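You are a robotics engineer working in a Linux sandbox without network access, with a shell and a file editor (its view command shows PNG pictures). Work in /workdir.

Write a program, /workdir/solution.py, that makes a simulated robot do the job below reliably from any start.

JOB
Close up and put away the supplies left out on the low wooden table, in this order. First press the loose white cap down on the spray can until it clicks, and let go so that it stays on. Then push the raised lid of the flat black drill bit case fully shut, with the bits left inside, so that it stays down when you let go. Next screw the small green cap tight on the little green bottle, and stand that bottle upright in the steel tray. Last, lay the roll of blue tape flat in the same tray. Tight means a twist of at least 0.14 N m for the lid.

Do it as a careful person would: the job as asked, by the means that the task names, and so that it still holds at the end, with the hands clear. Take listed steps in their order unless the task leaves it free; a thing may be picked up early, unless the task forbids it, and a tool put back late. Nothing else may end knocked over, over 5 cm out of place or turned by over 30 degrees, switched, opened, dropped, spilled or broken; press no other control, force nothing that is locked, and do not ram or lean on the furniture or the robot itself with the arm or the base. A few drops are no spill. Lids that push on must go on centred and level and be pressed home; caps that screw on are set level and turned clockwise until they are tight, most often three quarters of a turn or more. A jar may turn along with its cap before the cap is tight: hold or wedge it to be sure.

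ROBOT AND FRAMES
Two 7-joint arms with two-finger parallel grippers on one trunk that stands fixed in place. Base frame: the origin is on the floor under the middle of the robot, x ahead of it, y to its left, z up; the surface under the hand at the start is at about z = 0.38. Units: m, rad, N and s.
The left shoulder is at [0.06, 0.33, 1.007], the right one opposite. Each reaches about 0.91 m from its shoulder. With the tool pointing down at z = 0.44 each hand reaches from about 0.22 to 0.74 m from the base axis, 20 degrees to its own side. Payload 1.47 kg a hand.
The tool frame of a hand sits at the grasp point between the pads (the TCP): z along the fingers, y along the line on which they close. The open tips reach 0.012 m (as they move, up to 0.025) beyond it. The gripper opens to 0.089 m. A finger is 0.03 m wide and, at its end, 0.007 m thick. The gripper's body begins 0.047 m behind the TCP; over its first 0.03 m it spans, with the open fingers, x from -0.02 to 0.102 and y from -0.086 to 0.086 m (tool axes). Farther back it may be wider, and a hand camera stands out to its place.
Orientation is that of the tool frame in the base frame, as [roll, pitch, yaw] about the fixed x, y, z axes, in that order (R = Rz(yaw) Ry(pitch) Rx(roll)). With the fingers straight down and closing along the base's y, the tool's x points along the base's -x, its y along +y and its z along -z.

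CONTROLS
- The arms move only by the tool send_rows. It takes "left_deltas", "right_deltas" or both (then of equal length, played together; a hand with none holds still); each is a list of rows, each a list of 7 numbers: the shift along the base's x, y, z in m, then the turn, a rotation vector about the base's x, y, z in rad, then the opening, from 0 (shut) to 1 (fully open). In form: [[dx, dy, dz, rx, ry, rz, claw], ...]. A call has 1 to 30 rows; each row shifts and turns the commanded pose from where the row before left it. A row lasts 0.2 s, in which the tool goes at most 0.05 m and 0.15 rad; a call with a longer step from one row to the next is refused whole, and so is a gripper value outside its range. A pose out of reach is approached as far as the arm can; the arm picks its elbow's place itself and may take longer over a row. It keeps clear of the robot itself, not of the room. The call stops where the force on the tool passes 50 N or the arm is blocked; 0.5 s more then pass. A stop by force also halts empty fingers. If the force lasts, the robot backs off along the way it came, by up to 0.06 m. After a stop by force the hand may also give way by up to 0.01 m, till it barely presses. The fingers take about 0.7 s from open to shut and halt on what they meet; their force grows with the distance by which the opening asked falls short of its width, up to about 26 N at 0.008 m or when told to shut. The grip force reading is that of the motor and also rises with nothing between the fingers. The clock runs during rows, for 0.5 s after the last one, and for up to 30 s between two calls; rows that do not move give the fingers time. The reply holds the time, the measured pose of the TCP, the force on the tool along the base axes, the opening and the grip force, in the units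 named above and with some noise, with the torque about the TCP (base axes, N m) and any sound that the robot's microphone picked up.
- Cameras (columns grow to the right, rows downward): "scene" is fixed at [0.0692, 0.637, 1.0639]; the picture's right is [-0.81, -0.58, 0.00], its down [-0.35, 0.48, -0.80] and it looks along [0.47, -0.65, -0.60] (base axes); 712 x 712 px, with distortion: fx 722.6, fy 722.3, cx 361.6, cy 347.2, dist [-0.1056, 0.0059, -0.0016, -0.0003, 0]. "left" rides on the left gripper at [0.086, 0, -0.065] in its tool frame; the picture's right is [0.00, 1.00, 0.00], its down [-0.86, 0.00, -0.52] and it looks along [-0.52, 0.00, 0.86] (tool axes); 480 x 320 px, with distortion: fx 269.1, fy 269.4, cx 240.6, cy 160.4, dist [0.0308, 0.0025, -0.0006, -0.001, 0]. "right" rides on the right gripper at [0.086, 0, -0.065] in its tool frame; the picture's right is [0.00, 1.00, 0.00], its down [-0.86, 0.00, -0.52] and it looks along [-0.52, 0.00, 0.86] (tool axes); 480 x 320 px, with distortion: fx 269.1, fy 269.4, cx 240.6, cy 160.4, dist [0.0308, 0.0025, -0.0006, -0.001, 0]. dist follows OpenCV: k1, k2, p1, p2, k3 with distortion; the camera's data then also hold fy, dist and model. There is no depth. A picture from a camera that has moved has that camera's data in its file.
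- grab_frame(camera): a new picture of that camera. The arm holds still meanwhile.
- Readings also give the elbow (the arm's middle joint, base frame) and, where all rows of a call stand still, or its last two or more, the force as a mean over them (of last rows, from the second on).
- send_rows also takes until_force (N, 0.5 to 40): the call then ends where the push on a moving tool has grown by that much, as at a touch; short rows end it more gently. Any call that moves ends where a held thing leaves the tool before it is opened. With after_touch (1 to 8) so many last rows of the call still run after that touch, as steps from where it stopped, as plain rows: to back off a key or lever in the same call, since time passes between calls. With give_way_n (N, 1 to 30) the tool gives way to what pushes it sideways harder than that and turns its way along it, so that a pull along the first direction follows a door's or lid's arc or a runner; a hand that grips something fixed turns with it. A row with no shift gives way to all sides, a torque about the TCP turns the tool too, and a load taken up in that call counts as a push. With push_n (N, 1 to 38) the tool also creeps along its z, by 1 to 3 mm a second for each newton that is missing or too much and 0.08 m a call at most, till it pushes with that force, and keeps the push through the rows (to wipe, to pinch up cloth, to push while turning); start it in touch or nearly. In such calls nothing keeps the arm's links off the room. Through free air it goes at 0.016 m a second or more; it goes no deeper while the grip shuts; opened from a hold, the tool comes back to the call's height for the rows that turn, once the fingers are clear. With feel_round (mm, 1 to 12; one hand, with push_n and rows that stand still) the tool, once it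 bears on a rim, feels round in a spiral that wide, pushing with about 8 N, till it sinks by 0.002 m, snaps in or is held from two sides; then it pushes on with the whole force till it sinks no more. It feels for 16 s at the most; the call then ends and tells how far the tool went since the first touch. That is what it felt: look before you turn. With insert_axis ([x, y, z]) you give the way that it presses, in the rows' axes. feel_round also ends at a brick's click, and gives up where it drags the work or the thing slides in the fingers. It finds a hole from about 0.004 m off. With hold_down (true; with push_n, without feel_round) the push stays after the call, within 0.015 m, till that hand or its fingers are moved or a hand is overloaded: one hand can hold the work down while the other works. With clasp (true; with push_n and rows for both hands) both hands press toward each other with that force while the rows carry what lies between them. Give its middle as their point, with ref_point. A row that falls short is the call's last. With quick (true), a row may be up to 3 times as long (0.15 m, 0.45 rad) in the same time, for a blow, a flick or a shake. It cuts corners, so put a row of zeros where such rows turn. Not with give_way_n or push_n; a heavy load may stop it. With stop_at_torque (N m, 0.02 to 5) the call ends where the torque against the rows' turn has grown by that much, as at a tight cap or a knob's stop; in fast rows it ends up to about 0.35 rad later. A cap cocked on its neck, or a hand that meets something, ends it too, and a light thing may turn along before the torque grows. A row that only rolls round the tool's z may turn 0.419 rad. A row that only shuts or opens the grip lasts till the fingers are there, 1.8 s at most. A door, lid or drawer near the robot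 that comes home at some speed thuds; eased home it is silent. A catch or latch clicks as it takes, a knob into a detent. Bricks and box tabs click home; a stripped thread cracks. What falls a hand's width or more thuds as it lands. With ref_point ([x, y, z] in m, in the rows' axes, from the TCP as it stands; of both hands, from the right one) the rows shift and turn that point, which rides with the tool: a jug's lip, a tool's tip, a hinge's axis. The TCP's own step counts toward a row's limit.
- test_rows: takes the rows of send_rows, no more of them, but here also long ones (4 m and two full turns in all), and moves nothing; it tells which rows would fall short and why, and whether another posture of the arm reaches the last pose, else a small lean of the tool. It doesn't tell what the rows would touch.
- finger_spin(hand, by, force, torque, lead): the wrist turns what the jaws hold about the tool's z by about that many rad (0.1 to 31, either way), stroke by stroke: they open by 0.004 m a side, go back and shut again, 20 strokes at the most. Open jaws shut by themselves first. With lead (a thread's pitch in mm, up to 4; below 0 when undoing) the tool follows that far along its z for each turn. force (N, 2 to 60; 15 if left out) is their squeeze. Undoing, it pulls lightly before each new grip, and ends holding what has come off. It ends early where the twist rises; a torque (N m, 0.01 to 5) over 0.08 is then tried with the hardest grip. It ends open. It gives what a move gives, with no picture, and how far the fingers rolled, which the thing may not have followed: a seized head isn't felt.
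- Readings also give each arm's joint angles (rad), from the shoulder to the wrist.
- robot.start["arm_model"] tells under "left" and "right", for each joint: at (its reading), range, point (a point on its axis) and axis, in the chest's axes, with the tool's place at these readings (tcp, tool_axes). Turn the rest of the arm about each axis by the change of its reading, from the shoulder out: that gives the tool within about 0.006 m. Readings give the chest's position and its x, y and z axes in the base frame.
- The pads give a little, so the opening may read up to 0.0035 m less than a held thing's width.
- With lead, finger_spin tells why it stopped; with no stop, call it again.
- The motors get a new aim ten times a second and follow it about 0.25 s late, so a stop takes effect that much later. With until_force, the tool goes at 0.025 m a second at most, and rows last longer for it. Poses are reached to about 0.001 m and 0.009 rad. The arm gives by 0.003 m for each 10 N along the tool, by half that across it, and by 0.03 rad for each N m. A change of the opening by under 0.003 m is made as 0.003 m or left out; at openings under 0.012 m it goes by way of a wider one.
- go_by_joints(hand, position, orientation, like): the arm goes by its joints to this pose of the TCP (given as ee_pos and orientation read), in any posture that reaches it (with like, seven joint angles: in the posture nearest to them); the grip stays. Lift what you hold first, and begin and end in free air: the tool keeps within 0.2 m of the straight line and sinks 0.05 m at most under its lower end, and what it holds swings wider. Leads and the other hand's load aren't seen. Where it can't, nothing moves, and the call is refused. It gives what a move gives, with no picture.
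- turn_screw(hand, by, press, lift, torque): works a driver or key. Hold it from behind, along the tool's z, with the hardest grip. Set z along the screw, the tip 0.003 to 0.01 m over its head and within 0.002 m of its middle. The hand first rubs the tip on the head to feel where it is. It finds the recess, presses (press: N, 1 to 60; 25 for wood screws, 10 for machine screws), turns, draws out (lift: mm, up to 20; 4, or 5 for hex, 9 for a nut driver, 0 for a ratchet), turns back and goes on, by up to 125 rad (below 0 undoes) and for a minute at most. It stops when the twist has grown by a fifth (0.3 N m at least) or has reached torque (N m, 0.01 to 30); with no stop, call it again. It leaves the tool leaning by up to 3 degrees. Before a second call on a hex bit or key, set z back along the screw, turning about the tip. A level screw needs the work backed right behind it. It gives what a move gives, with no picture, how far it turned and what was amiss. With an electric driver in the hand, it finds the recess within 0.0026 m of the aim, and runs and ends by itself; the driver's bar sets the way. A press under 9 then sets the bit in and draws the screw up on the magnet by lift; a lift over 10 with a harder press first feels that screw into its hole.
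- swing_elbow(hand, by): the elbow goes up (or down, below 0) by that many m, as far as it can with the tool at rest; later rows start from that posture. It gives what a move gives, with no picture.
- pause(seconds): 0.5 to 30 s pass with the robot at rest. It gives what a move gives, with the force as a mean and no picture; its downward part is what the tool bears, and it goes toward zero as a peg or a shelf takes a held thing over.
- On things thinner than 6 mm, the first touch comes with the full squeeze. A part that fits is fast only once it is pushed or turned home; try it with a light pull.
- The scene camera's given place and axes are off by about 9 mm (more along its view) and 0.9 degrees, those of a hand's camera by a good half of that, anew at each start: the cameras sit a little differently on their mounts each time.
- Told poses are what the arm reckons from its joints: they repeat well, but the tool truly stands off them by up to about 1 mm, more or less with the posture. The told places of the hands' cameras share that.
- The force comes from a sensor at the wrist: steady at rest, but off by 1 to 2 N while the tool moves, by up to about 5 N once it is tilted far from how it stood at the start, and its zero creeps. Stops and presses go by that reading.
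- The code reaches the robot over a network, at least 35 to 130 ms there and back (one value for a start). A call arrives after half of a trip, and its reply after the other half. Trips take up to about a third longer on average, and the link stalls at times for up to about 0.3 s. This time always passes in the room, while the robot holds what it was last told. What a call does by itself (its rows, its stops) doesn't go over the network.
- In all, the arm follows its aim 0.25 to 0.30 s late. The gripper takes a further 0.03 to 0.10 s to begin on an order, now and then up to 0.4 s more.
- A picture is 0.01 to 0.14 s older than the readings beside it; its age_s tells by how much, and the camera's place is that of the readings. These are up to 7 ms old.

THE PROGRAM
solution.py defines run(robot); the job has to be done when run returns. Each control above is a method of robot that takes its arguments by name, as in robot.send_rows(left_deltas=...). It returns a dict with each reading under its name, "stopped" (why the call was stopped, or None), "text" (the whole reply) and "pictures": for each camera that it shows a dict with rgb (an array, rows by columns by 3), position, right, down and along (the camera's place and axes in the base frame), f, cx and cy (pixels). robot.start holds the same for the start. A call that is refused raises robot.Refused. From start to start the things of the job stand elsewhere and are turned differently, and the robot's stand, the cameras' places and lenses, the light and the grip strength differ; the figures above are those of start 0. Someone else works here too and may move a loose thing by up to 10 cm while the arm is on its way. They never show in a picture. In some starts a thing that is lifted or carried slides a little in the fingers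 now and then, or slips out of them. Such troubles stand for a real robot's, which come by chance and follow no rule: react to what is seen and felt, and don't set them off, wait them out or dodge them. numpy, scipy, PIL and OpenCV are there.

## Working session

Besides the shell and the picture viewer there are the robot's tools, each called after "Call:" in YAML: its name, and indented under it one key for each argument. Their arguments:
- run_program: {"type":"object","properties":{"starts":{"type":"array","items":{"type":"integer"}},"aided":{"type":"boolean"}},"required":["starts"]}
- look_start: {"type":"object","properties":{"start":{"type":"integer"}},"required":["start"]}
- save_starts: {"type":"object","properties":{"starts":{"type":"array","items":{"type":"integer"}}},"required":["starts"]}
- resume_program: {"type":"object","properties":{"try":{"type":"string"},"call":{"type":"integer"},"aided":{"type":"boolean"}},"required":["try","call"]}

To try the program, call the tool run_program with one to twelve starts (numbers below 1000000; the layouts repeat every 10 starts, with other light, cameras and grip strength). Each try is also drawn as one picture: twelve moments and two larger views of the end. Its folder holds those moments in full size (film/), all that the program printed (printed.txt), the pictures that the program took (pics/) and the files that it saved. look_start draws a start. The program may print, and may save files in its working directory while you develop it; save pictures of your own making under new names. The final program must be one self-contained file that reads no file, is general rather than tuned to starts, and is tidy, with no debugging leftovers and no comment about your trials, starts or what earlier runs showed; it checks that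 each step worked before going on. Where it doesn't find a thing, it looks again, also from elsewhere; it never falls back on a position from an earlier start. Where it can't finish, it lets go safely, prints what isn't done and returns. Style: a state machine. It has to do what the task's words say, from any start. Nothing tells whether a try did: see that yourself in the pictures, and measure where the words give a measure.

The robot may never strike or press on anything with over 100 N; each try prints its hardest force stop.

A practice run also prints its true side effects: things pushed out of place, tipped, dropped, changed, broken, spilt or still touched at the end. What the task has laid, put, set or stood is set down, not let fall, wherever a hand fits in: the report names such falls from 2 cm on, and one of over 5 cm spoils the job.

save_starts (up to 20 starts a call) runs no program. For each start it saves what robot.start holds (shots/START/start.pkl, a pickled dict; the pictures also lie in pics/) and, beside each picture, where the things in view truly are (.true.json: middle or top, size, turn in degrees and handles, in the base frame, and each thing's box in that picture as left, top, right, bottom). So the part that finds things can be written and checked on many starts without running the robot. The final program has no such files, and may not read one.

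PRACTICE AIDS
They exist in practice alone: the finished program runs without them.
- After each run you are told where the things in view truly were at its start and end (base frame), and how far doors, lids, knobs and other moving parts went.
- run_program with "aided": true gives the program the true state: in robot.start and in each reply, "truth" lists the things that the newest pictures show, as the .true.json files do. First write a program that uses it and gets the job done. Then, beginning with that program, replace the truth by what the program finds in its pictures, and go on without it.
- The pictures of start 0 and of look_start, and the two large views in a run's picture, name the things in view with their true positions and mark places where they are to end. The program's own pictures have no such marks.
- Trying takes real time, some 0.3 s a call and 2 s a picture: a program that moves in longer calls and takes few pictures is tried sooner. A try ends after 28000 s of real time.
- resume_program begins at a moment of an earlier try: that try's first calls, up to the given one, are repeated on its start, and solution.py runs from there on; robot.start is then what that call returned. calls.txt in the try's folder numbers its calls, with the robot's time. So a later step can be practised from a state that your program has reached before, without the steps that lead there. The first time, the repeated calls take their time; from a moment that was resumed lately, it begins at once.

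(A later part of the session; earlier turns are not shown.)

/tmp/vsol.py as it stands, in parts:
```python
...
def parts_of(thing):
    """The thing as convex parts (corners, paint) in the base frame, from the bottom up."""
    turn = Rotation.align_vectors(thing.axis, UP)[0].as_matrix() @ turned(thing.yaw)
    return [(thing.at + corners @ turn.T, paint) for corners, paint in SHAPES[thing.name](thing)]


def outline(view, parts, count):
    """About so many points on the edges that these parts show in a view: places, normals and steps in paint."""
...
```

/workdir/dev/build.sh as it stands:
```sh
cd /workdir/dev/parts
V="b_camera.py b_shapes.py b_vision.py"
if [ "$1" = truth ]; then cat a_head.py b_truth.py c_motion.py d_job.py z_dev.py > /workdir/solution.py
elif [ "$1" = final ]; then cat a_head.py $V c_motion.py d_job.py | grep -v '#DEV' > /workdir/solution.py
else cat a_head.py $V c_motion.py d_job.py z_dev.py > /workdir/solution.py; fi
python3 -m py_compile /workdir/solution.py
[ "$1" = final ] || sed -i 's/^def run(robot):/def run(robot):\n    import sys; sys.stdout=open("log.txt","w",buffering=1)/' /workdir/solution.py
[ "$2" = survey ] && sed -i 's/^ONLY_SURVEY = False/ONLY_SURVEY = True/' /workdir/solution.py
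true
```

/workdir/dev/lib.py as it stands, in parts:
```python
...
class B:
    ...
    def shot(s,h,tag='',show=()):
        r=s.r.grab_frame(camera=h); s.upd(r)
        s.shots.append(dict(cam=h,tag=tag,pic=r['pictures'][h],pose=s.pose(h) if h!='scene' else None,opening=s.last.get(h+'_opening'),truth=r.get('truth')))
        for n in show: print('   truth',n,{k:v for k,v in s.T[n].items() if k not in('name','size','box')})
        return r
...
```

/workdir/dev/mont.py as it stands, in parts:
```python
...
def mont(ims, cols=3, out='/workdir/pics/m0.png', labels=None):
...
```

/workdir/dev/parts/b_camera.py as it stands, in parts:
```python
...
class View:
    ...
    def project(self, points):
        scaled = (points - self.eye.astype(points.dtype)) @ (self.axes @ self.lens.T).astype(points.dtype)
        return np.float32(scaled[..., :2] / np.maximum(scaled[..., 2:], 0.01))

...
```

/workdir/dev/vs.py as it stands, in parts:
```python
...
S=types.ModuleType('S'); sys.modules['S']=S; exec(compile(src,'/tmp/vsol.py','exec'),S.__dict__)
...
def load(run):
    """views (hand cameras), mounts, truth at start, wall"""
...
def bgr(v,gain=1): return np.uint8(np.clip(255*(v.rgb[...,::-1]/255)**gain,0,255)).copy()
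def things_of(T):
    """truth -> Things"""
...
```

```bash
cd /workdir/dev; sed -n 341,660p parts/d_job.py; cat parts/z_dev.py parts/b_truth.py; cat log.sh sum.sh
```

```text
        return self.options(arm, paths, FULL, [CAN], load=load)

    def fetch_white_cap(self):
        self.take(WHITE_CAP, self.can_options)
        return State.FIT_WHITE_CAP

    def fit_white_cap(self):
        arm = next(arm for arm in self.arms if arm.load)
        self.sight.inspect_load(arm, self.sight.look(arm))
        _, path = self.approach(CAN, lambda: self.can_options(arm, arm.load))
        self.sight.inspect_load(arm, self.sight.latest)
        goal = arm.load.pose_at(self.things[CAN].at + CAP_SEAT[CAN] * UP, path[-1, 3])
        arm.settle(moved(goal, up=0.04))
        if not arm.feel(moved(goal, up=-0.008)) or arm.pose[2] - goal[2] > 0.008:
            arm.go(moved(goal, up=0.06))
            raise Setback('the white cap does not come down on the can')
        self.clicked = self.press(arm, 17.0, 0.014)
        arm.grip(FULL)
        self.things[CAN].closed = True
        arm.go(moved(arm.aim, up=0.07))
        if not self.sight.find(CAN, [self.sight.look(arm)]) or not self.things[CAN].closed:
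            self.clicked = False
            raise Setback('the white cap did not stay on the can')
        return self.next_step()

    def press(self, arm, force, depth):
        """Presses down by steps till it snaps or the force is reached, and eases off. Returns whether it snapped."""
        rest, start = arm.read('contact_force')[2], arm.aim[2]
        while not self.link.snapped and start - arm.aim[2] < depth and arm.read('contact_force')[2] - rest < force:
            arm.nudge(up=-0.002)
        snapped = self.link.snapped
        arm.nudge(up=max(arm.pose[2] - arm.aim[2], 0.0), rows=2)
        return snapped

    def press_white_cap(self):
        top = CAP_SEAT[CAN] + HEIGHT[WHITE_CAP]

        def plan():
            options = []
            for arm, tilt in itertools.product(self.arms, TILTS):
                tips = pose_of(self.things[CAN].at + UP * (top + 0.015 * np.sin(tilt)), yaws_of(arm.side), tilt)
                tips = moved(tips, -tip_length(0.0) * tool_axes(tips)[..., 2] + 0.012 * np.sign(tilt) * heading(tips[:, 3]))
                options += self.options(arm, descent(tips, 0.05, 0.0), FULL, [CAN])
            return options

        arm, path = self.approach(CAN, plan)
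        arm.grip(0.0)
        if arm.feel(moved(path[-1], up=-0.006)):
            snapped = self.press(arm, 30.0, 0.024)
            self.clicked = snapped or arm.pose[2] - path[-1, 2] < 0.0015
        arm.go(path[0])
        arm.grip(FULL)
        if not self.clicked:
            raise Setback('the white cap does not go home')
        return self.next_step()

    def shut_case(self):
        def plan():
            case, options = self.things[CASE], []
            back = heading(case.yaw)
            angles = np.radians([90, 90, 90, 70, 50, 30, 15, 0])[:, None]
            lid = case.at + CASE_SIZE[0] * back + (CASE_SIZE[2] + 0.005) * UP
            lid = lid + 0.044 * (np.sin(angles) * UP - np.cos(angles) * back) + (0.012 + 0.004 * np.sin(angles)) * back
            lid[:2] += (0.018 - 0.056 * min(np.cos(case.lid), 0.0)) * back
            lid[0] += 0.06 * UP
            lid[-1] = lid[-2] * [1, 1, 0] + (TABLE + 0.0255) * UP
            for arm, tilt, aside in itertools.product(self.arms, TILTS[:4], (-0.035, 0.0, 0.035)):
                points = lid + aside * heading(case.yaw + np.pi / 2) + 0.015 * np.sin(tilt) * UP
                paths = pose_of(points[None], yaws_of(arm.side)[:, None], tilt)
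                paths = moved(paths, -tip_length(0.0) * tool_axes(paths)[..., 2])
                askew = 0.5 * np.abs(np.sin(paths[:, 0, 3] - case.yaw)) + 15 * abs(aside)
                options += self.options(arm, paths, 0.0, [CASE], askew + self.room.cost(arm.side, paths[:, :1], FULL, [CASE]))
            return options

        arm, path = self.approach(CASE, plan)
        arm.grip(0.0)
        if arm.feel(path[1]):
            arm.go(path[0])
            raise Setback('something is in the way behind the lid')
        arm.feel(*path[2:-1], force=8.0)
        if arm.feel(moved(path[-1], up=-0.006)):
            self.press(arm, 10.0, 0.012)
        height = arm.pose[2] - path[-1, 2]
        arm.go(moved(arm.aim, up=0.09))
        arm.grip(FULL)
        if not self.sight.find(CASE, [self.sight.look(arm)]) or not self.things[CASE].closed or height > 0.004:
            self.things[CASE].closed = False
            raise Setback('the lid of the case is not down')
        return self.next_step()

    def holds(self, spots, margin, worst=np.inf):
        """Yields (spot, yaw, tilt) at which the right hand can hold the bottle while the left one screws."""
        rows = np.array([[*spot, bearing('right', spot) + off_line, tilt] for spot in spots
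                         for off_line in (-0.9, -0.75, -0.6, -0.45, -0.3) for tilt in (0.87, 0.96)])
        spot, yaw, tilt = rows[:, :3], rows[:, 3], rows[:, 4]
        cost = 4 * np.abs(apart(spot, SHOULDER['right']) - 0.54) + np.abs(yaw - bearing('right', spot) + 0.5) + 4 * (0.96 - tilt)
        cost += self.room.cost('right', hold_path(spot, yaw, tilt), FULL, [BOTTLE])
        cost += self.room.cost('left', screw_path(spot, yaw), 0.04, [BOTTLE, GREEN_CAP, 'right'])
        if GREEN_CAP in self.things:
            cost += 20 * np.clip(0.2 - apart(spot, self.things[GREEN_CAP].at), 0, None)
        left, right = self.arms
        for i in np.argsort(cost)[:150]:
            if cost[i] >= worst:
                return
            hold, strokes = hold_path(spot[i], yaw[i], tilt[i]), screw_path(spot[i], yaw[i])
            aside = aside_of(hold)
            _, holder = right.trail(right.chain.straight(right.home), [right.home, *hold], self.room, margin)
            joints, _ = left.trail(left.chain.straight(left.home), [left.home, aside], self.room)
            if holder is not None and joints is not None:
                joints = left.chain.swung(joints[-1], aside, ELBOW_OUT)
                _, screwer = left.trail(joints, [aside, moved(strokes[0], up=0.06), *strokes], self.room)
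                if screwer is not None: print('    hold', rows[i], 'cost %.2f' % cost[i], 'gap %.3f' % link_gap(screwer, holder[-1]).min(), 'rank', (cost < cost[i]).sum())  #DEV
                if screwer is not None and link_gap(screwer, holder[-1]).min() > 0.02 + margin / 15:
                    yield spot[i], yaw[i], tilt[i]

    def stage_bottle(self):
        """Brings bottle and cap to where the two hands can work on them."""
        if not self.things[BOTTLE].closed:
            paths = self.placings(self.left, grasp_of(GREEN_CAP, 0.0), self.things[GREEN_CAP].at, 0.07)
            if self.room.cost('left', paths, 0.05, [GREEN_CAP]).min() > 8:
                self.shift(GREEN_CAP, self.free_spots(GREEN_CAP, [0.45, 0.25]))
        if not self.room.in_tray(BOTTLE) and next(self.holds([self.things[BOTTLE].at], 0.22, 5.0), None):
            return State.HOLD_BOTTLE
        spots = self.room.spots(0.02)
        spots = spots[self.room.free_radius(spots, [BOTTLE]) > RADIUS[BOTTLE] + 0.015]
        hold = next(self.holds(spots, 0.22), None)
        if not hold:
            raise Setback('there is no room to hold the bottle')
        self.shift(BOTTLE, hold[0])
        return State.HOLD_BOTTLE

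    def hold_bottle(self):
        arm = self.right
        self.park(self.left)
        self.park(arm)
        arm.go(arm.home)
        arm.straighten()
        hold = next(self.holds([self.things[BOTTLE].at], 0.1), None)
        if not hold or not self.travel(arm, [*hold_path(*hold), *hold_path(*hold)[-2::-1]]):
            raise Setback('the bottle cannot be held where it stands')
        self.hold = hold_path(*hold)
        arm.go(self.hold[1])
        if not self.sight.find(BOTTLE, [self.sight.look(arm)]) or apart(self.things[BOTTLE].at, hold[0]) > 0.01:
            raise Setback('the bottle is not where it stood')
        self.hold = hold_path(self.things[BOTTLE].at, *hold[1:])
        arm.go(self.hold[2])
        if arm.feel(*self.hold[3:], force=5.0):
            raise Setback('the holding hand met something')
        arm.settle(self.hold[-1])
        if abs(arm.grip(0.0) - 2 * RADIUS[BOTTLE]) > 0.005:
            raise Setback('the bottle is not between the fingers')
        if not self.travel(self.left, [aside_of(self.hold)]):
            raise Setback('the screwing hand cannot get ready')
        self.left.swing(ELBOW_OUT)
        return State.TIGHTEN if self.things[BOTTLE].closed else State.FETCH_GREEN_CAP

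    def let_bottle_go(self):
        left, right = self.arms
        if left.pose[2] < 0.7 and self.travel(left, [aside_of(self.hold)]):
            left.swing(ELBOW_UP)
        self.park(left)
        path, self.hold = self.hold, None
        right.grip(FULL)
        right.go(*[pose for pose in path[-2::-1] if pose[2] > right.pose[2]])
        self.park(right)
        if not left.load:
            left.go(left.home)
            left.straighten()

    def neck_options(self, *_):
        return [(0.0, self.left, screw_path(self.things[BOTTLE].at, self.hold[-1, 3]))]

    def fetch_green_cap(self):
        self.take(GREEN_CAP, self.neck_options, [self.left], [0.0])
        return State.SEAT_GREEN_CAP

    def seat_green_cap(self):
        arm = self.left
        self.sight.inspect_load(arm, self.sight.look(arm))
        _, path = self.approach(BOTTLE, self.neck_options)
        self.sight.inspect_load(arm, self.sight.latest)
        goal = arm.load.pose_at(self.things[BOTTLE].at + CAP_SEAT[BOTTLE] * UP, path[0, 3])
        arm.settle(moved(goal, up=0.018))
        if not arm.feel(moved(goal, up=-0.006), force=3.0):
            raise Setback('the green cap missed the neck')
        if arm.pose[2] - goal[2] > 0.004:
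            arm.nudge(rows=2, push_n=8, feel_round=4)
        if abs(arm.pose[2] - goal[2]) > 0.004:
            arm.go(moved(goal, up=0.05))
            raise Setback('the green cap does not sit on the neck')
        self.things[BOTTLE].at = (arm.pose[:3] + arm.axes @ arm.load.foot) * [1, 1, 0] + TABLE * UP
        self.things[BOTTLE].closed, self.screwed = True, 0.0
        arm.grip(0.04)
        return State.TIGHTEN

    def tighten(self):
        arm = self.left
        path = screw_path(self.things[BOTTLE].at, self.hold[-1, 3])
        if apart(arm.pose, path[0]) > 0.01:
            _, path = self.approach(BOTTLE, self.neck_options)
            arm.grip(0.04)
        start, twist = path[1], 0.0
        for _ in range(14):
            sunk = 0.0025 * min(self.screwed / 4.7, 1.0)
            arm.settle(moved(start, up=-0.0005 - sunk))
            rest = arm.read('torque')[2]
            if abs(arm.grip(0.0) - 2 * RADIUS[GREEN_CAP]) > 0.003:
                raise Setback('the green cap is not between the fingers')
            stopped = twist > 0.08 or arm.nudge(-0.0004, -2 * STROKE, 8, stop_at_torque=0.13)
            twist = arm.read('torque')[2] - rest
            while (stopped or twist > 0.08) and twist < TIGHT and start[3] - arm.pose[3] < 2 * STROKE + 0.1:
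                arm.nudge(yaw=-0.04)
                twist = arm.read('torque')[2] - rest
            self.screwed += start[3] - arm.pose[3]
            print('    screwed %.2f twist %.2f holder %.2f' % (self.screwed, twist, self.right.read('torque')[2]))  #DEV
            arm.grip(0.04)
            if twist >= TIGHT:
                break
        else:
            raise Setback('the green cap does not get tight')
        if self.screwed < 2.5:
            raise Setback('the green cap is cocked')
        self.tight = True
        arm.go(moved(arm.aim, up=0.07))
        self.let_bottle_go()
        return self.next_step()

    def tray_points(self, name):
        """Places on the tray's floor for a thing, clear of the walls and of what lies there."""
        tray = self.things[TRAY]
        x, y = np.subtract(TRAY_FLOOR[:2], RADIUS[name] + 0.005)
        local = grid([-x, -x + 0.006, x - 0.006, x], np.linspace(-y, y, 5), [TRAY_FLOOR[2]])
        return tray.at + local @ turned(tray.yaw).T

    def tray_options(self, arm, load, points, extra):
        paths = self.placings(arm, load, points, 0.04)
        return self.options(arm, paths, load.width + 0.007, (), np.repeat(extra, len(paths) // len(points)), load)

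    def room_for_tape(self, point):
        """What it would cost to lay the tape in the tray with the bottle standing on this point."""
        bottle = self.things.get(BOTTLE)
        self.things[BOTTLE] = Thing(BOTTLE, point, closed=True)
        points = self.tray_points(TAPE)
        points = points[apart(points, point) > 0.06]
        cost = min(self.tray_options(arm, grasp_of(TAPE, 0.0), points, np.zeros(len(points)))[0][0] for arm in self.arms)
        self.things.pop(BOTTLE)
        if bottle:
            self.things[BOTTLE] = bottle
        return min(cost, 50.0)

    def stow(self, name):
        def choices():
            points = self.tray_points(name)
            if name == TAPE:
                return points, np.zeros(len(points))
            points = points[[1, 2, 3, -4, -3, -2]]
            return points, np.array([self.room_for_tape(point) for point in points])

        places = choices()
        arm = self.take(name, lambda arm, load: self.tray_options(arm, load, *places))
        for _ in range(3):
            self.sight.inspect_load(arm, self.sight.look(arm))
            _, path = self.approach(TRAY, lambda: self.tray_options(arm, arm.load, *choices()))
            point = path[-1, :3] + tool_axes(path[-1]) @ arm.load.foot
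            self.sight.inspect_load(arm, self.sight.latest)
            if self.set_down(arm, point, path[-1, 3], 0.007):
                if not self.sight.find(name, [self.sight.look(arm)]) or not self.room.in_tray(name):
                    raise Setback(f'the {name} is not in the tray')
                return self.next_step()
        raise Setback(f'the {name} does not come down on the floor of the tray')

    def stow_bottle(self):
        return self.stow(BOTTLE)

    def stow_tape(self):
        return self.stow(TAPE)

    def check(self):
        for arm in self.arms:
            self.park(arm)
        self.look_round()
        if self.open_steps():
            raise Setback(self.open_steps()[0][1])
        print('the job is done')
        return State.END

    def free_hands(self):
        for arm in self.arms:
            if not arm.load and not (arm is self.right and self.hold is not None):
                arm.grip(max(arm.width, arm.read('opening') + 0.012))
        if self.hold is not None:
            self.let_bottle_go()
        for arm in self.arms:
            if arm.load:
                self.set_on_table(arm, self.free_spots(arm.load.name, [max(arm.pose[0], 0.42), arm.pose[1]]))
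        for arm in self.arms:
            self.park(arm)
            arm.grip(FULL)

    def recover(self):
        self.free_hands()
        return State.SURVEY

    def give_up(self):
        try:
            self.free_hands()
        except Setback as setback:
            print(f'  setback: {setback}')
        for _, words in self.open_steps():
            print(f'not done: {words}')
        return State.END


def run(robot):
    Job(robot).run()


STD=('time','left_ee','left_ori','left_con','left_tor','left_ope','left_fin','left_joint ','left_elb','right_ee','right_ori','right_con','right_tor','right_ope','right_fin','right_joint ','right_elb','chest','left joints','right joints')
np.set_printoptions(precision=4, suppress=True, linewidth=200)
def trace(link, control, a):
    l = link.reply; h = a.get('hand') or ('left' if 'left_deltas' in a else 'right')
    extra = [x[:150] for x in l['text'].split('\n') if not x.startswith(STD + ('stops so', 'left_mean', 'right_mean'))]
    R = Rotation.from_euler('xyz', l[h+'_orientation']).as_matrix()
    print('   ', h[0], l['time'], l[h+'_ee_pos'], 'yaw %.2f tilt %.2f' % (np.arctan2(-R[0,1], R[1,1]), np.arccos(-R[2,2])), 'F', l[h+'_contact_force'], 'Tz', l[h+'_torque'][2], 'o', l[h+'_opening'], 'q', np.round(l[h+'_joint angles'], 1).tolist(), *extra)
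ONLY_SURVEY = False
import pickle
SHOTS, TRUE = [], {}
TNAMES = {'spray can': CAN, 'empty oil bottle': BOTTLE, 'insulating tape': TAPE, 'parts tray': TRAY}
def record(sight, arm, r):
    SHOTS.append(dict(cam=arm.side, pic=r['pictures'][arm.side], truth=r.get('truth'), pose=(arm.pose[:3], arm.axes), opening=float(arm.read('opening')), load=arm.load and arm.load.name, held=arm.load and vars(arm.load.held(arm)), tag='', mount=sight.mounts[arm.side].copy(), known={n: dict(vars(t)) for n, t in sight.things.items()}))
    pickle.dump(SHOTS[-1], open('shots.seq', 'ab'))
    print('    look', len(SHOTS) - 1)
    for t in r.get('truth') or []:
        n = (WHITE_CAP if max(t['size']) > 0.04 else GREEN_CAP) if t['name'] == 'lid' else TNAMES.get(t['name'], t['name'])
        if n in RADIUS and n in TRUE and (apart(t['centre'], TRUE[n]['centre']) > 0.004 and not (arm.load and arm.load.name == n) or abs(t['tilt'] - TRUE[n]['tilt']) > 1): print('    truth', n, t['centre'], 'tilt', t['tilt'])
        TRUE[n] = t
def report(sight, views, best, scores, reach):
    t = TRUE.get(best.name)
    print('    SEE', best.name, 'reach', reach, best.at, 'yaw %.2f' % best.yaw * (best.name in (CASE, TRAY)), 'closed' * best.closed, np.round(scores, 2), '' if t is None else 'err %s' % np.round(1000 * (best.at - t['centre'])[:2], 1))
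def report_load(sight, arm, view, held, firm, loose, m):
    t = TRUE.get(held.name); R = turned(arm.pose[3])
    print('    HELD', held.name, 'firm %.2f' % m.score(firm), np.round(1000 * (firm.at - held.at) @ R, 1), 'loose %.2f' % m.score(loose), np.round(1000 * (loose.at - held.at) @ R, 1), 'lean %.2f' % (loose.axis @ R[:, 0]), '' if t is None else 'true %s tilt %s' % (np.round(1000 * (t['centre'] - held.at - UP * t['size'][2] / 2) @ R, 1), t['tilt']))


import pickle
class Sight:
    """truth stand-in"""
    NAMES = {'spray can': CAN, 'empty oil bottle': BOTTLE, 'insulating tape': TAPE, 'parts tray': TRAY, 'drill bit case': CASE}
    def __init__(self, robot, room):
        self.robot, self.room, self.T, self.shots = robot, room, {}, []
        for c, p in robot.start['pictures'].items(): self.shots.append(dict(cam=c, pic=p, truth=robot.start['truth'], tag='start', pose=None if c=='scene' else (np.array(robot.start[c+'_ee_pos']), Rotation.from_euler('xyz', robot.start[c+'_orientation']).as_matrix()), opening=robot.start.get(c+'_opening')))
        self.note(robot.start['truth']); self.first = True
    def note(self, truth):
        seen = {}
        for t in truth:
            n = t['name']
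            n = (WHITE_CAP if t['size'][0] > 0.05 else GREEN_CAP) if n == 'lid' else self.NAMES.get(n, n)
            if n in RADIUS and n in self.T and (apart(t['centre'], self.T[n]['centre']) > 0.004 or abs(t['tilt'] - self.T[n]['tilt']) > 1): print('    truth', n, t['centre'], 'tilt', t['tilt'])
            self.T[n] = seen[n] = t
        return seen
    def look(self, arm):
        r = self.robot.grab_frame(camera=arm.side)
        self.shots.append(dict(cam=arm.side, pic=r['pictures'][arm.side], truth=r['truth'], pose=(arm.pose[:3], arm.axes), opening=float(arm.read('opening')), load=arm.load and arm.load.name, tag=''))
        pickle.dump(self.shots, open('shots.pkl', 'wb'))
        self.latest = self.note(r['truth']); return self.latest
    def find(self, name, views, anywhere=False):
        if not any(name in v for v in views): print('    unseen', name); return False
        self.put(name); return True
    def put(self, name):
        t = self.T[name]; th = Thing(name, np.array([*t['centre'][:2], max(t['foot_top_z'][0], TABLE)]))
        if name == TRAY:
            th.yaw = np.radians(t['yaw']); self.room.bolts = [np.array([-0.04, 0.041, 0]), np.array([0.009, 0.041, 0])]
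        if name == CASE:
            th.yaw = np.radians(t['yaw'] + 90); th.lid = np.radians(self.T['drill bit case lid']['now']); th.closed = th.lid < 0.03
        for a, b in ((CAN, WHITE_CAP), (BOTTLE, GREEN_CAP)):
            on = apart(self.T[a]['centre'], self.T[b]['centre']) < 0.012 and abs(self.T[b]['foot_top_z'][0] - self.T[a]['foot_top_z'][0] - CAP_SEAT[a]) < 0.006
            if name == a: th.closed = on
            if name == b and on: self.room.things.pop(name, None); return
        if t.get('tilt', 0) > 8: print('    FALLEN', name, t); raise SystemExit
        self.room.things[name] = th
    def survey(self, views):
        for n in (CAN, WHITE_CAP, CASE, BOTTLE, GREEN_CAP, TAPE, TRAY): self.put(n)
        if self.first:
            self.first = False
            self.room.footprints = [t.at for t in self.room.things.values()]
    def find_wall(self, views):
        if self.first:
            A = -0.579; self.room.wall = (A, 0.614 + (np.array(self.T['drill bit case lid']['pivot'][:2]) - [0.538, 0.06]) @ heading(A)[:2] - 0.01)
    def inspect_load(self, arm, view):
        t = view.get(arm.load.name)
        if t:
            foot = (np.array(t['centre']) - UP * t['size'][2] / 2 - arm.pose[:3]) @ arm.axes
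            print('    in hand', arm.load.name, 'change', foot - arm.load.foot, 'tilt', t['tilt'])
            if np.abs(foot - arm.load.foot).max() > 0.0015: arm.load.foot = foot
# usage: log.sh run [from] [to]
sed -e 's/stops so far: [^N]*N//' -e 's/left_mean force: \[[^]]*\] right_mean force: \[[^]]*\]//' -e 's/the force on the tool changed by as much as was asked.*/TOUCH/' -e 's/stopped in row [0-9]* ([a-z]* hand): //' -e 's/, /,/g' -e 's/^ *//' /workdir/runs/$1/log.txt | cut -c1-210 | nl -w1 -s' ' | sed -n "${2:-1},${3:-9999}p"
for d in /workdir/runs/$1_start*; do echo "== $(basename $d)"; grep -n "setback\|not done\|MOVED\|is done\|unseen\|leant\|FALLEN\|height off" $d/log.txt | cut -c1-220; done
```

```bash
cd /workdir/dev; cat vs.py; sh build.sh vision; ls ../runs | tail -3; grep -n "ONLY_SURVEY" ../solution.py
```

```text
"""dev helpers for vision"""
import pickle,sys,types,os,time,glob,numpy as np,cv2
from mont import mont
np.set_printoptions(precision=4,suppress=True,linewidth=200)
PARTS=[f for f in('a_head.py','b_camera.py','b_shapes.py','b_vision.py','c_motion.py','z_dev.py') if os.path.exists('/workdir/dev/parts/'+f)]
src=''.join(open('/workdir/dev/parts/'+f).read() for f in PARTS)
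open('/tmp/vsol.py','w').write(src)
S=types.ModuleType('S'); sys.modules['S']=S; exec(compile(src,'/tmp/vsol.py','exec'),S.__dict__)
NAMES={'spray can':S.CAN,'empty oil bottle':S.BOTTLE,'insulating tape':S.TAPE,'parts tray':S.TRAY,'drill bit case':S.CASE}
def named(truth):
    return {((S.WHITE_CAP if t['size'][0]>.05 else S.GREEN_CAP) if t['name']=='lid' else NAMES.get(t['name'],t['name'])):t for t in truth}
def shots(run):
    d=f'/workdir/runs/{run}/'
    if os.path.exists(d+'shots.pkl'): return pickle.load(open(d+'shots.pkl','rb'))
    f=open(d+'shots.seq','rb'); out=[]
    while f.peek(1): out.append(pickle.load(f))
    return out
def load(run):
    """views (hand cameras), mounts, truth at start, wall"""
    sh=shots(run); T={}
    if 'T' in sh[-1]: T=named(sh[-1]['T'].values()); sh=sh[:-1]
    else:
        for s in sh[:7][::-1]: T.update(named(s['truth'] or []))
    mounts={'left':np.zeros(6),'right':np.zeros(6)}; V=[]
    for s in sh:
        if s['cam']=='scene': continue
        v=S.View(s['pic'],mounts[s['cam']],S.finger_corners(np.array(s['pose'][0]),s['pose'][1],s.get('opening') or .0888)); v.shot=s; v.load=s.get('held') and S.Thing(**s['held']); v.cam=s['cam']; v.truth=named(s.get('truth') or []); V.append(v)
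    A=-0.579; wall=T and (A,0.604+(np.array(T['drill bit case lid']['pivot'][:2])-[0.538,0.06])@S.heading(np.array(A))[:2])
    return V,mounts,T,wall
def bgr(v,gain=1): return np.uint8(np.clip(255*(v.rgb[...,::-1]/255)**gain,0,255)).copy()
def things_of(T):
    """truth -> Things"""
    out={}
    for n,t in T.items():
        if n not in S.SHAPES: continue
        th=S.Thing(n,np.array([*t['centre'][:2],max(t['foot_top_z'][0],S.TABLE) if n not in(S.TRAY,S.CASE) else S.TABLE]))
        if n==S.TRAY: th.yaw=np.radians(t['yaw'])
        if n==S.CASE: th.yaw=np.radians(t['yaw']+90); th.lid=np.radians(T['drill bit case lid']['now']); th.closed=th.lid<.03
        out[n]=th
    for a,b in((S.CAN,S.WHITE_CAP),(S.BOTTLE,S.GREEN_CAP)):
        if a in out and b in out and S.apart(out[a].at,out[b].at)<.012 and abs(out[b].at[2]-out[a].at[2]-S.CAP_SEAT[a])<.006: out[a].closed=True; del out[b]
    return out
def job(run,cal=True):
    """calibrated views with cumulative truth things"""
    V,M,T,wall=load(run); f=f'/tmp/cal_{run}.pkl'
    if cal:
        if not os.path.exists(f):
            S.print=lambda *a:None
            S.calibrate([v for v in V if not v.shot.get('load')][:22],wall); pickle.dump(M,open(f,'wb')); del S.print
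        for k,m in pickle.load(open(f,'rb')).items(): M[k][:]=m
        for v in V: v.sway=np.zeros(6)
    C=dict(T)
    for v in V: C.update(v.truth); v.things=things_of(C); v.T=dict(C)
    return V,M,T,wall
def crop(v,things,size=300,pad=12,gain=.7,dots=True,centre=None):
    P=np.concatenate([c for c,_ in S.parts_of(things[0])]); px=v.project(P); lo,hi=np.maximum(px.min(0),0),np.minimum(px.max(0),[480,320]); c=(lo+hi)/2; h=max(hi-lo)/2+pad; k=size/2/h
    A=np.float32([[k,0,size/2-k*c[0]],[0,k,size/2-k*c[1]]]); im=cv2.warpAffine(bgr(v,gain),A,(size,size),flags=cv2.INTER_CUBIC)
    for th,col in zip(things,[(0,0,255),(0,255,255),(255,0,255)]*3):
        if dots:
            for q in v.project(S.outline(v,S.parts_of(th),110)[0]): cv2.circle(im,np.int32((A@[*q,1])*16),14,col,-1,cv2.LINE_AA,4)
    return im
JOBS=[f'021_start{k}' for k in (20,21,26,27,28,29)]+[f'020_start{k}' for k in (25,)]+[f'018_start{k}' for k in (22,23,24)]+[f'015_start{k}' for k in (0,1,2,3,4,6,7,8,9)]+['014_start5']
def others(v,n): return [t for k,t in v.things.items() if k not in(n,S.TRAY)]
022_start7
022_start8
022_start9
1306:        if ONLY_SURVEY: return State.END  #DEV
1636:ONLY_SURVEY = False
```

Call:
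run_program:
  starts: [0,1,2,3]
  aided: true

```text
start 0: the program ran to its end; ended at 661 s after 377 calls; force stops 0; side effects: none; picture: runs/023_start0/film.png
truly, at the start (base frame, m): spray can middle [0.383, -0.396, 0.469], turned 67.0 degrees; drill bit case lid middle [0.545, 0.01, 0.428], turned to 100.0 degrees (shut 0.0, open 120.0); empty oil bottle middle [0.7, 0.169, 0.444], turned -156.0 degrees; bolt dish top [0.311, 0.009, 0.384], turned -5.0 degrees; insulating tape middle [0.409, 0.137, 0.389], turned -175.0 degrees; lid middle [0.28, -0.17, 0.406], turned -90.0 degrees; lid middle [0.57, 0.25, 0.388], turned -90.0 degrees; parts tray middle [0.311, 0.009, 0.392], turned -5.0 degrees; job sheet middle [0.556, 0.136, 0.381], its own corners [[0.511, 0.214, 0.38], [0.466, 0.119, 0.381], [0.6, 0.057, 0.38], [0.645, 0.152, 0.38]], 100% lying open
truly, at the end (base frame, m): spray can middle [0.383, -0.396, 0.469], turned 67.0 degrees; drill bit case lid middle [0.545, 0.01, 0.428], turned to 100.0 degrees (shut 0.0, open 120.0); empty oil bottle middle [0.7, 0.169, 0.444], turned -156.0 degrees; bolt dish top [0.311, 0.009, 0.384], turned -5.0 degrees; insulating tape middle [0.409, 0.137, 0.389], turned -175.0 degrees; lid middle [0.444, -0.252, 0.406], turned -18.0 degrees
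truly, parts that move: drill bit case lid turns from 0 (shut) to 120 (open) degrees: 100 at the start, 100 to 100 on the way, 100 at the end

start 1: the program ran to its end; ended at 710 s after 364 calls; force stops 0; side effects: none; picture: runs/023_start1/film.png
truly, at the start (base frame, m): spray can middle [0.518, -0.203, 0.469], turned -45.0 degrees; drill bit case lid middle [0.545, 0.01, 0.428], turned to 100.0 degrees (shut 0.0, open 120.0); empty oil bottle middle [0.678, -0.028, 0.444], turned 129.0 degrees; bolt dish top [0.311, -0.003, 0.384], turned 83.0 degrees; insulating tape middle [0.43, 0.12, 0.389], turned -90.0 degrees; lid middle [0.57, 0.25, 0.388], turned -90.0 degrees; job sheet middle [0.556, 0.135, 0.381], its own corners [[0.511, 0.214, 0.38], [0.466, 0.119, 0.381], [0.6, 0.057, 0.38], [0.645, 0.152, 0.38]], 100% lying open; lid middle [0.28, -0.17, 0.406], turned -90.0 degrees; drill bit case middle [0.51, 0.01, 0.39], turned -90.0 degrees; drill bit middle [0.524, 0.01, 0.387], turned -90.0 degrees; drill bit middle [0.51, 0.015, 0.387], turned -90.0 degrees; drill bit middle [0.496, 0.02, 0.387], turned -90.0 degrees; parts tray middle [0.311, -0.003, 0.392], turned 83.0 degrees; box bolt middle [0.265, -0.038, 0.39], turned 48.0 degrees
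truly, at the end (base frame, m): spray can middle [0.518, -0.203, 0.469], turned -45.0 degrees; drill bit case lid middle [0.545, 0.01, 0.428], turned to 100.0 degrees (shut 0.0, open 120.0); empty oil bottle middle [0.678, -0.028, 0.444], turned 129.0 degrees; bolt dish top [0.311, -0.003, 0.384], turned 83.0 degrees; insulating tape middle [0.43, 0.12, 0.389], turned -90.0 degrees; lid middle [0.28, -0.17, 0.406], turned -90.0 degrees; lid middle [0.57, 0.25, 0.388], turned -90.0 degrees
truly, parts that move: drill bit case lid turns from 0 (shut) to 120 (open) degrees: 100 at the start, 100 to 100 on the way, 100 at the end

start 2: the program ran to its end; ended at 381 s after 264 calls; force stops 0; side effects: none; picture: runs/023_start2/film.png
truly, at the start (base frame, m): spray can middle [0.37, -0.26, 0.469], turned -153.0 degrees; drill bit case lid middle [0.595, 0.06, 0.428], turned to 100.0 degrees (shut 0.0, open 120.0); empty oil bottle middle [0.72, 0.187, 0.444], turned -28.0 degrees; bolt dish top [0.405, 0.012, 0.384], turned -177.0 degrees; insulating tape middle [0.432, 0.17, 0.389], turned 88.0 degrees; lid middle [0.33, -0.12, 0.406], turned -90.0 degrees; box bolt middle [0.447, -0.027, 0.39], turned 147.0 degrees; lid middle [0.62, 0.3, 0.388], turned -90.0 degrees; box bolt middle [0.397, -0.03, 0.39], turned 148.0 degrees; job sheet middle [0.606, 0.185, 0.381], its own corners [[0.561, 0.264, 0.38], [0.516, 0.169, 0.381], [0.651, 0.107, 0.38], [0.695, 0.202, 0.38]], 100% lying open; drill bit middle [0.546, 0.07, 0.387], turned -90.0 degrees; parts tray middle [0.405, 0.012, 0.392], turned -177.0 degrees; drill bit middle [0.56, 0.065, 0.387], turned -90.0 degrees; drill bit middle [0.574, 0.06, 0.387], turned -90.0 degrees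; drill bit case middle [0.56, 0.06, 0.39], turned -90.0 degrees
truly, at the end (base frame, m): spray can middle [0.37, -0.259, 0.469], turned -153.0 degrees; drill bit case lid middle [0.561, 0.059, 0.403], turned to -0.0 degrees (shut 0.0, open 120.0); empty oil bottle middle [0.448, 0.023, 0.448], turned -42.0 degrees; bolt dish top [0.405, 0.012, 0.384], turned -177.0 degrees; insulating tape middle [0.371, 0.01, 0.393], turned 19.0 degrees; lid middle [0.37, -0.259, 0.553], turned -90.0 degrees; lid middle [0.448, 0.023, 0.508], turned 19.0 degrees
truly, parts that move: drill bit case lid turns from 0 (shut) to 120 (open) degrees: 100 at the start, -0 to 100 on the way, -0 at the end

start 3: the program ran to its end; ended at 639 s after 348 calls; force stops 0; side effects: none; picture: runs/023_start3/film.png
truly, at the start (base frame, m): spray can middle [0.337, -0.251, 0.469], turned 43.0 degrees; drill bit case lid middle [0.545, 0.11, 0.428], turned to 100.0 degrees (shut 0.0, open 120.0); empty oil bottle middle [0.709, 0.258, 0.444], turned 143.0 degrees; bolt dish top [0.417, -0.084, 0.384], turned -74.0 degrees; insulating tape middle [0.43, 0.22, 0.389], turned -90.0 degrees; box bolt middle [0.459, -0.082, 0.39], turned -109.0 degrees; parts tray middle [0.417, -0.084, 0.392], turned -74.0 degrees; box bolt middle [0.445, -0.034, 0.39], turned -109.0 degrees; drill bit middle [0.496, 0.12, 0.387], turned -90.0 degrees; lid middle [0.28, -0.07, 0.406], turned -90.0 degrees; drill bit middle [0.51, 0.115, 0.387], turned -90.0 degrees; drill bit case middle [0.51, 0.11, 0.39], turned -90.0 degrees; drill bit middle [0.524, 0.11, 0.387], turned -90.0 degrees; job sheet middle [0.556, 0.235, 0.381], its own corners [[0.511, 0.314, 0.38],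 [0.466, 0.219, 0.381], [0.601, 0.157, 0.38], [0.645, 0.252, 0.38]], 100% lying open; lid middle [0.57, 0.35, 0.388], turned -90.0 degrees
truly, at the end (base frame, m): spray can middle [0.337, -0.251, 0.469], turned 43.0 degrees; drill bit case lid middle [0.545, 0.11, 0.428], turned to 100.0 degrees (shut 0.0, open 120.0); empty oil bottle middle [0.709, 0.258, 0.444], turned 143.0 degrees; bolt dish top [0.417, -0.084, 0.384], turned -74.0 degrees; insulating tape middle [0.43, 0.22, 0.389], turned -90.0 degrees; lid middle [0.28, -0.07, 0.406], turned -90.0 degrees; parts tray middle [0.417, -0.084, 0.392], turned -74.0 degrees; box bolt middle [0.459, -0.082, 0.39], turned -109.0 degrees; drill bit middle [0.496, 0.12, 0.387], turned -90.0 degrees; job sheet middle [0.556, 0.235, 0.381], its own corners [[0.511, 0.314, 0.38], [0.466, 0.219, 0.381], [0.601, 0.157, 0.38], [0.645, 0.252, 0.38]], 100% lying open; lid middle [0.57, 0.35, 0.388], turned -90.0 degrees; drill bit middle [0.51, 0.115, 0.387], turned -90.0 degrees; box bolt middle [0.445, -0.034, 0.39], turned -109.0 degrees; drill bit case middle [0.51, 0.11, 0.39], turned -90.0 degrees; drill bit middle [0.524, 0.11, 0.387], turned -90.0 degrees
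truly, parts that move: drill bit case lid turns from 0 (shut) to 120 (open) degrees: 100 at the start, 100 to 100 on the way, 100 at the end
```

```bash
cd /workdir/dev; sh sum.sh 023; grep -h "SEE\|HELD\|^[a-z]\|setback" ../runs/023_start2/log.txt | cut -c1-200
```

```text
== 023_start0
95:  setback: the white cap does not come down on the can
204:  setback: the white cap cannot be gripped
299:  setback: the white cap cannot be gripped
389:  setback: the white cap cannot be gripped
484:  setback: the white cap cannot be gripped
577:  setback: the white cap cannot be gripped
585:not done: the white cap is not on the can
586:not done: the white cap is not pressed home
587:not done: the drill bit case is not shut
588:not done: the green cap is not tight on the bottle
589:not done: the bottle does not stand in the tray
590:not done: the tape does not lie in the tray
== 023_start1
105:  setback: the white cap cannot be gripped
209:  setback: the white cap cannot be gripped
314:  setback: the white cap cannot be gripped
415:  setback: the white cap cannot be gripped
520:  setback: the white cap cannot be gripped
626:  setback: the white cap cannot be gripped
634:not done: the white cap is not on the can
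635:not done: the white cap is not pressed home
636:not done: the drill bit case is not shut
637:not done: the green cap is not tight on the bottle
638:not done: the bottle does not stand in the tray
639:not done: the tape does not lie in the tray
== 023_start2
357:the job is done
== 023_start3
91:  setback: the white cap cannot be gripped
182:  setback: the white cap cannot be gripped
273:  setback: the white cap cannot be gripped
365:  setback: the white cap cannot be gripped
458:  setback: the white cap cannot be gripped
551:  setback: the white cap cannot be gripped
559:not done: the white cap is not on the can
560:not done: the white cap is not pressed home
561:not done: the drill bit case is not shut
562:not done: the green cap is not tight on the bottle
563:not done: the bottle does not stand in the tray
564:not done: the tape does not lie in the tray
survey
    SEE tray reach 0.65 [0.4046 0.0115 0.38  ] yaw 0.05  [0.61] err [-0.4 -0.5]
    SEE spray can reach 0.65 [ 0.369  -0.2603  0.38  ]   [0.62 0.46] err [-1.  -0.3]
    SEE bottle reach 0.65 [0.7213 0.1857 0.38  ]   [0.64 0.54] err [ 1.3 -1.3]
    SEE drill bit case reach 0.65 [0.5603 0.0594 0.38  ] yaw -0.01  [0.65 0.57 0.59 0.55 0.51 0.75 0.57] err [ 0.3 -0.6]
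    SEE tape reach 0.65 [0.4322 0.1697 0.38  ]   [0.88] err [ 0.2 -0.3]
    SEE green cap reach 0.65 [0.6207 0.2993 0.38  ]   [0.8] err [ 0.7 -0.7]
    SEE white cap reach 0.65 [ 0.3292 -0.1204  0.38  ]   [0.69] err [-0.8 -0.4]
fetch white cap
    SEE white cap reach 0.012 [ 0.33   -0.1205  0.38  ]   [0.6] err [-0.  -0.5]
    SEE white cap reach 0.012 [ 0.3302 -0.1214  0.38  ]   [0.42] err [ 0.2 -1.4]
    SEE white cap reach 0.14 [ 0.3302 -0.1214  0.38  ]   [0.42] err [ 0.2 -1.4]
fit white cap
    HELD white cap firm 0.10 [-0.9  0.5 -0. ] loose 0.23 [ 2.7  0.7 -4.7] lean -0.04 true [-2.  -0.  -0.8] tilt 0
    SEE spray can reach 0.012 [ 0.3701 -0.2605  0.38  ]   [0.58 0.44] err [ 0.1 -0.5]
    HELD white cap firm 0.11 [-1.   0.4 -0. ] loose 0.23 [ 7.4  0.  -7. ] lean 0.00 true [-2.   0.5 -1.2] tilt 0
    SEE spray can reach 0.012 [ 0.3707 -0.2595  0.38  ]  closed [0.35 0.57] err [ 0.7 -0.5]
shut case
    SEE drill bit case reach 0.012 [0.5575 0.0599 0.38  ] yaw -0.00 closed [0.52 0.49 0.4  0.43 0.28 0.47 0.41] err [-2.5 -0.1]
    SEE drill bit case reach 0.14 [0.5576 0.0599 0.38  ] yaw -0.00 closed [0.52 0.49 0.41 0.43 0.28 0.47 0.41] err [-2.4 -0.1]
    SEE drill bit case reach 0.012 [0.5628 0.0593 0.38  ] yaw -0.00 closed [0.77 0.56 0.45 0.28 0.32 0.24 0.22] err [0.8 0.3]
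stage bottle
    SEE bottle reach 0.012 [0.7209 0.1873 0.38  ]   [0.73 0.51] err [0.9 0.3]
    SEE bottle reach 0.012 [0.722 0.187 0.38 ]   [0.73 0.51] err [2. 0.]
    HELD bottle firm 0.52 [-2.5  0.4 -0. ] loose 0.72 [-0.7  0.3 -4.1] lean 0.01 true [-0.4 -0.2 -5.3] tilt 1
    HELD bottle firm 0.70 [ 0.3  0.6 -0. ] loose 0.70 [ 0.4  0.6 -0.2] lean 0.00 true [ 0.2 -0.  -1.9] tilt 1
    SEE bottle reach 0.012 [ 0.4677 -0.1207  0.38  ]   [0.67 0.46] err [0.7 0.3]
hold bottle
    SEE bottle reach 0.012 [ 0.4669 -0.1205  0.38  ]   [0.78 0.54] err [-0.1  0.5]
fetch green cap
    SEE green cap reach 0.012 [0.6194 0.2989 0.38  ]   [0.75] err [-0.6 -1.1]
    SEE green cap reach 0.012 [0.6191 0.2991 0.38  ]   [0.72] err [-0.9 -0.9]
seat green cap
    HELD green cap firm 0.69 [0.5 1.  0. ] loose 0.69 [-0.2  1.   0.5] lean 0.01 true [-0.4 -0.5 -0.1] tilt 0
    SEE bottle reach 0.012 [ 0.4677 -0.121   0.38  ]   [0.63 0.4 ] err [-0.3 -1. ]
    HELD green cap firm 0.60 [3.  0.2 0.2] loose 0.66 [-1.   0.   3.6] lean 0.03 true [-0.8 -1.   2.8] tilt 0
tighten
stow bottle
    SEE bottle reach 0.012 [ 0.468  -0.1208  0.38  ]  closed [0.45 0.66] err [0.  0.2]
    SEE bottle reach 0.012 [ 0.4685 -0.1208  0.38  ]  closed [0.46 0.69] err [0.5 0.2]
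    HELD bottle firm 0.65 [-0.5  0.6  0.1] loose 0.66 [-0.6  0.6  1.4] lean -0.01 true [-0.2  0.6 -0.2] tilt 0
    SEE tray reach 0.012 [0.4046 0.0114 0.38  ] yaw 0.05  [0.68] err [-0.4 -0.6]
    HELD bottle firm 0.66 [-0.  -0.1  0.1] loose 0.66 [-0.1 -0.2  1. ] lean -0.00 true [ 0.3  0.  -0.1] tilt 0
    SEE bottle reach 0.012 [0.4475 0.0228 0.384 ]  closed [0.44 0.65] err [-0.5 -0.2]
stow tape
    SEE tape reach 0.012 [0.4326 0.1706 0.38  ]   [0.85] err [0.6 0.6]
    SEE tape reach 0.012 [0.4329 0.1709 0.38  ]   [0.78] err [0.9 0.9]
    HELD tape firm 0.70 [-0.4  0.3 -0.1] loose 0.70 [-0.3  0.3 -0.2] lean -0.00 true [-1.5  0.2 -0.5] tilt 0
    SEE tray reach 0.012 [0.4061 0.0115 0.38  ] yaw 0.04  [0.66] err [ 1.1 -0.5]
    HELD tape firm 0.74 [-0.4  0.3 -0.1] loose 0.74 [-0.1  0.3 -0.4] lean -0.01 true [-1.  -0.4 -1.1] tilt 0
    SEE tape reach 0.012 [0.3726 0.0101 0.384 ]   [0.8] err [1.6 0.1]
check
    SEE tray reach 0.65 [0.4052 0.0115 0.38  ] yaw 0.05  [0.59] err [ 0.2 -0.5]
    SEE spray can reach 0.65 [ 0.3696 -0.2593  0.38  ]  closed [0.47 0.62] err [-0.4 -0.3]
    SEE bottle reach 0.65 [0.4477 0.0223 0.384 ]  closed [0.52 0.69] err [-0.3 -0.7]
    SEE drill bit case reach 0.65 [0.5622 0.0583 0.38  ] yaw -0.00 closed [0.79 0.7  0.61 0.59 0.52 0.53 0.52] err [ 0.2 -0.7]
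    SEE tape reach 0.65 [0.3713 0.0097 0.384 ]   [0.72] err [ 0.3 -0.3]
    SEE green cap reach 0.65 [ 0.3587 -0.0189  0.384 ]   [0.31] err [-89.3 -41.9]
    SEE white cap reach 0.65 [0.3733 0.0076 0.384 ]   [0.34] err [  3.3 266.6]
the job is done
```

```bash
cd /workdir/dev; for k in 0 1 3; do echo == $k; grep -h "SEE\|HELD\|^[a-z]\|setback\|look" ../runs/023_start$k/log.txt | cut -c1-200 | sed -n 15,34p; done
```

```text
== 0
fetch white cap
    look 6
    SEE white cap reach 0.012 [ 0.2806 -0.1701  0.38  ]   [0.69] err [ 0.6 -0.1]
    look 7
    SEE white cap reach 0.012 [ 0.2799 -0.1704  0.38  ]   [0.4] err [-0.1 -0.4]
    SEE white cap reach 0.14 [ 0.2799 -0.1704  0.38  ]   [0.4] err [-0.1 -0.4]
    look 8
    SEE white cap reach 0.012 [ 0.2802 -0.1702  0.38  ]   [0.76] err [ 0.2 -0.2]
    look 9
    SEE white cap reach 0.012 [ 0.2797 -0.1708  0.38  ]   [0.45] err [-0.3 -0.8]
    SEE white cap reach 0.14 [ 0.2797 -0.1708  0.38  ]   [0.45] err [-0.3 -0.8]
fit white cap
    look 10
    HELD white cap firm 0.35 [ 0.3 -0.3  0. ] loose 0.42 [ 10.1  -0.1 -10. ] lean -0.03 true [-0.6 -0.2  0.5] tilt 0
    look 11
    SEE spray can reach 0.012 [ 0.3834 -0.3959  0.38  ]   [0.58 0.48] err [0.4 0.1]
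    HELD white cap firm 0.26 [ 1. -0. -0.] loose 0.42 [18.4 -1.3 -4.8] lean 0.23 true [-1.  -0.5  0.7] tilt 0
  setback: the white cap does not come down on the can
recover
    look 12
== 1
fetch white cap
    look 6
    SEE white cap reach 0.012 [ 0.2786 -0.1703  0.38  ]   [0.55] err [-1.4 -0.3]
    look 7
    SEE white cap reach 0.012 [ 0.2791 -0.1701  0.38  ]   [0.34] err [-0.9 -0.1]
    SEE white cap reach 0.14 [ 0.2791 -0.1701  0.38  ]   [0.34] err [-0.9 -0.1]
    look 8
    SEE white cap reach 0.012 [ 0.2792 -0.1702  0.38  ]   [0.57] err [-0.8 -0.2]
    look 9
    SEE white cap reach 0.012 [ 0.2792 -0.1699  0.38  ]   [0.35] err [-0.8  0.1]
    SEE white cap reach 0.14 [ 0.2792 -0.1699  0.38  ]   [0.35] err [-0.8  0.1]
    look 10
    SEE white cap reach 0.012 [ 0.2794 -0.1698  0.38  ]   [0.54] err [-0.6  0.2]
    look 11
    SEE white cap reach 0.012 [ 0.2791 -0.1698  0.38  ]   [0.32] err [-0.9  0.2]
    SEE white cap reach 0.14 [ 0.2791 -0.1698  0.38  ]   [0.32] err [-0.9  0.2]
  setback: the white cap cannot be gripped
recover
survey
    look 12
== 3
fetch white cap
    look 6
    SEE white cap reach 0.012 [ 0.2794 -0.0714  0.38  ]   [0.56] err [-0.6 -1.4]
    look 7
    SEE white cap reach 0.012 [ 0.2796 -0.0708  0.38  ]   [0.37] err [-0.4 -0.8]
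    SEE white cap reach 0.14 [ 0.2796 -0.0708  0.38  ]   [0.37] err [-0.4 -0.8]
    look 8
    SEE white cap reach 0.012 [ 0.2794 -0.0711  0.38  ]   [0.55] err [-0.6 -1.1]
    look 9
    SEE white cap reach 0.012 [ 0.2793 -0.071   0.38  ]   [0.36] err [-0.7 -1. ]
    SEE white cap reach 0.14 [ 0.2793 -0.071   0.38  ]   [0.36] err [-0.7 -1. ]
    look 10
    SEE white cap reach 0.012 [ 0.2792 -0.0712  0.38  ]   [0.54] err [-0.8 -1.2]
    look 11
    SEE white cap reach 0.012 [ 0.2794 -0.0714  0.38  ]   [0.36] err [-0.6 -1.4]
    SEE white cap reach 0.14 [ 0.2794 -0.0714  0.38  ]   [0.36] err [-0.6 -1.4]
  setback: the white cap cannot be gripped
recover
survey
    look 12
```

```bash
cd /workdir/dev; cat mont.py; cat > v7.py <<'E'
from vs import *
ims=[]
for run,ks in (('023_start0',(7,10,11)),('023_start1',(7,)),('023_start2',(7,8,9)),('023_start3',(7,))):
    V,M,T,wall=load(run)
    for k in ks:
        v=V[k]; v.mount=v.shot['mount']; th=things_of(v.truth)
        im=bgr(v,1)
        t=v.load or th[S.WHITE_CAP]
        for q in v.project(S.outline(v,S.parts_of(t),110)[0]): cv2.circle(im,np.int32(q*16),14,(0,0,255),-1,cv2.LINE_AA,4)
        im[v.clear<.5]=im[v.clear<.5]*[1,.7,.7]
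        ims.append(im)
mont(ims,3)
E
python3 v7.py 2>&1 | head
```

```text
import cv2, numpy as np, sys, glob, os
def mont(ims, cols=3, out='/workdir/pics/m0.png', labels=None):
    h=max(i.shape[0] for i in ims); w=max(i.shape[1] for i in ims)
    rows=(len(ims)+cols-1)//cols
    M=np.zeros((rows*h,cols*w,3),np.uint8)
    for k,i in enumerate(ims):
        if i.ndim==2: i=cv2.cvtColor(i,cv2.COLOR_GRAY2BGR)
        y,x=k//cols*h,k%cols*w
        M[y:y+i.shape[0],x:x+i.shape[1]]=i
        if labels: cv2.putText(M,str(labels[k]),(x+3,y+14),0,0.45,(0,255,255),1)
    cv2.imwrite(out,M)
if __name__=='__main__':
    cols=int(sys.argv[1]); fs=sys.argv[2:]
    mont([cv2.imread(f) for f in fs],cols,labels=[os.path.basename(f)[:-4] for f in fs])
```

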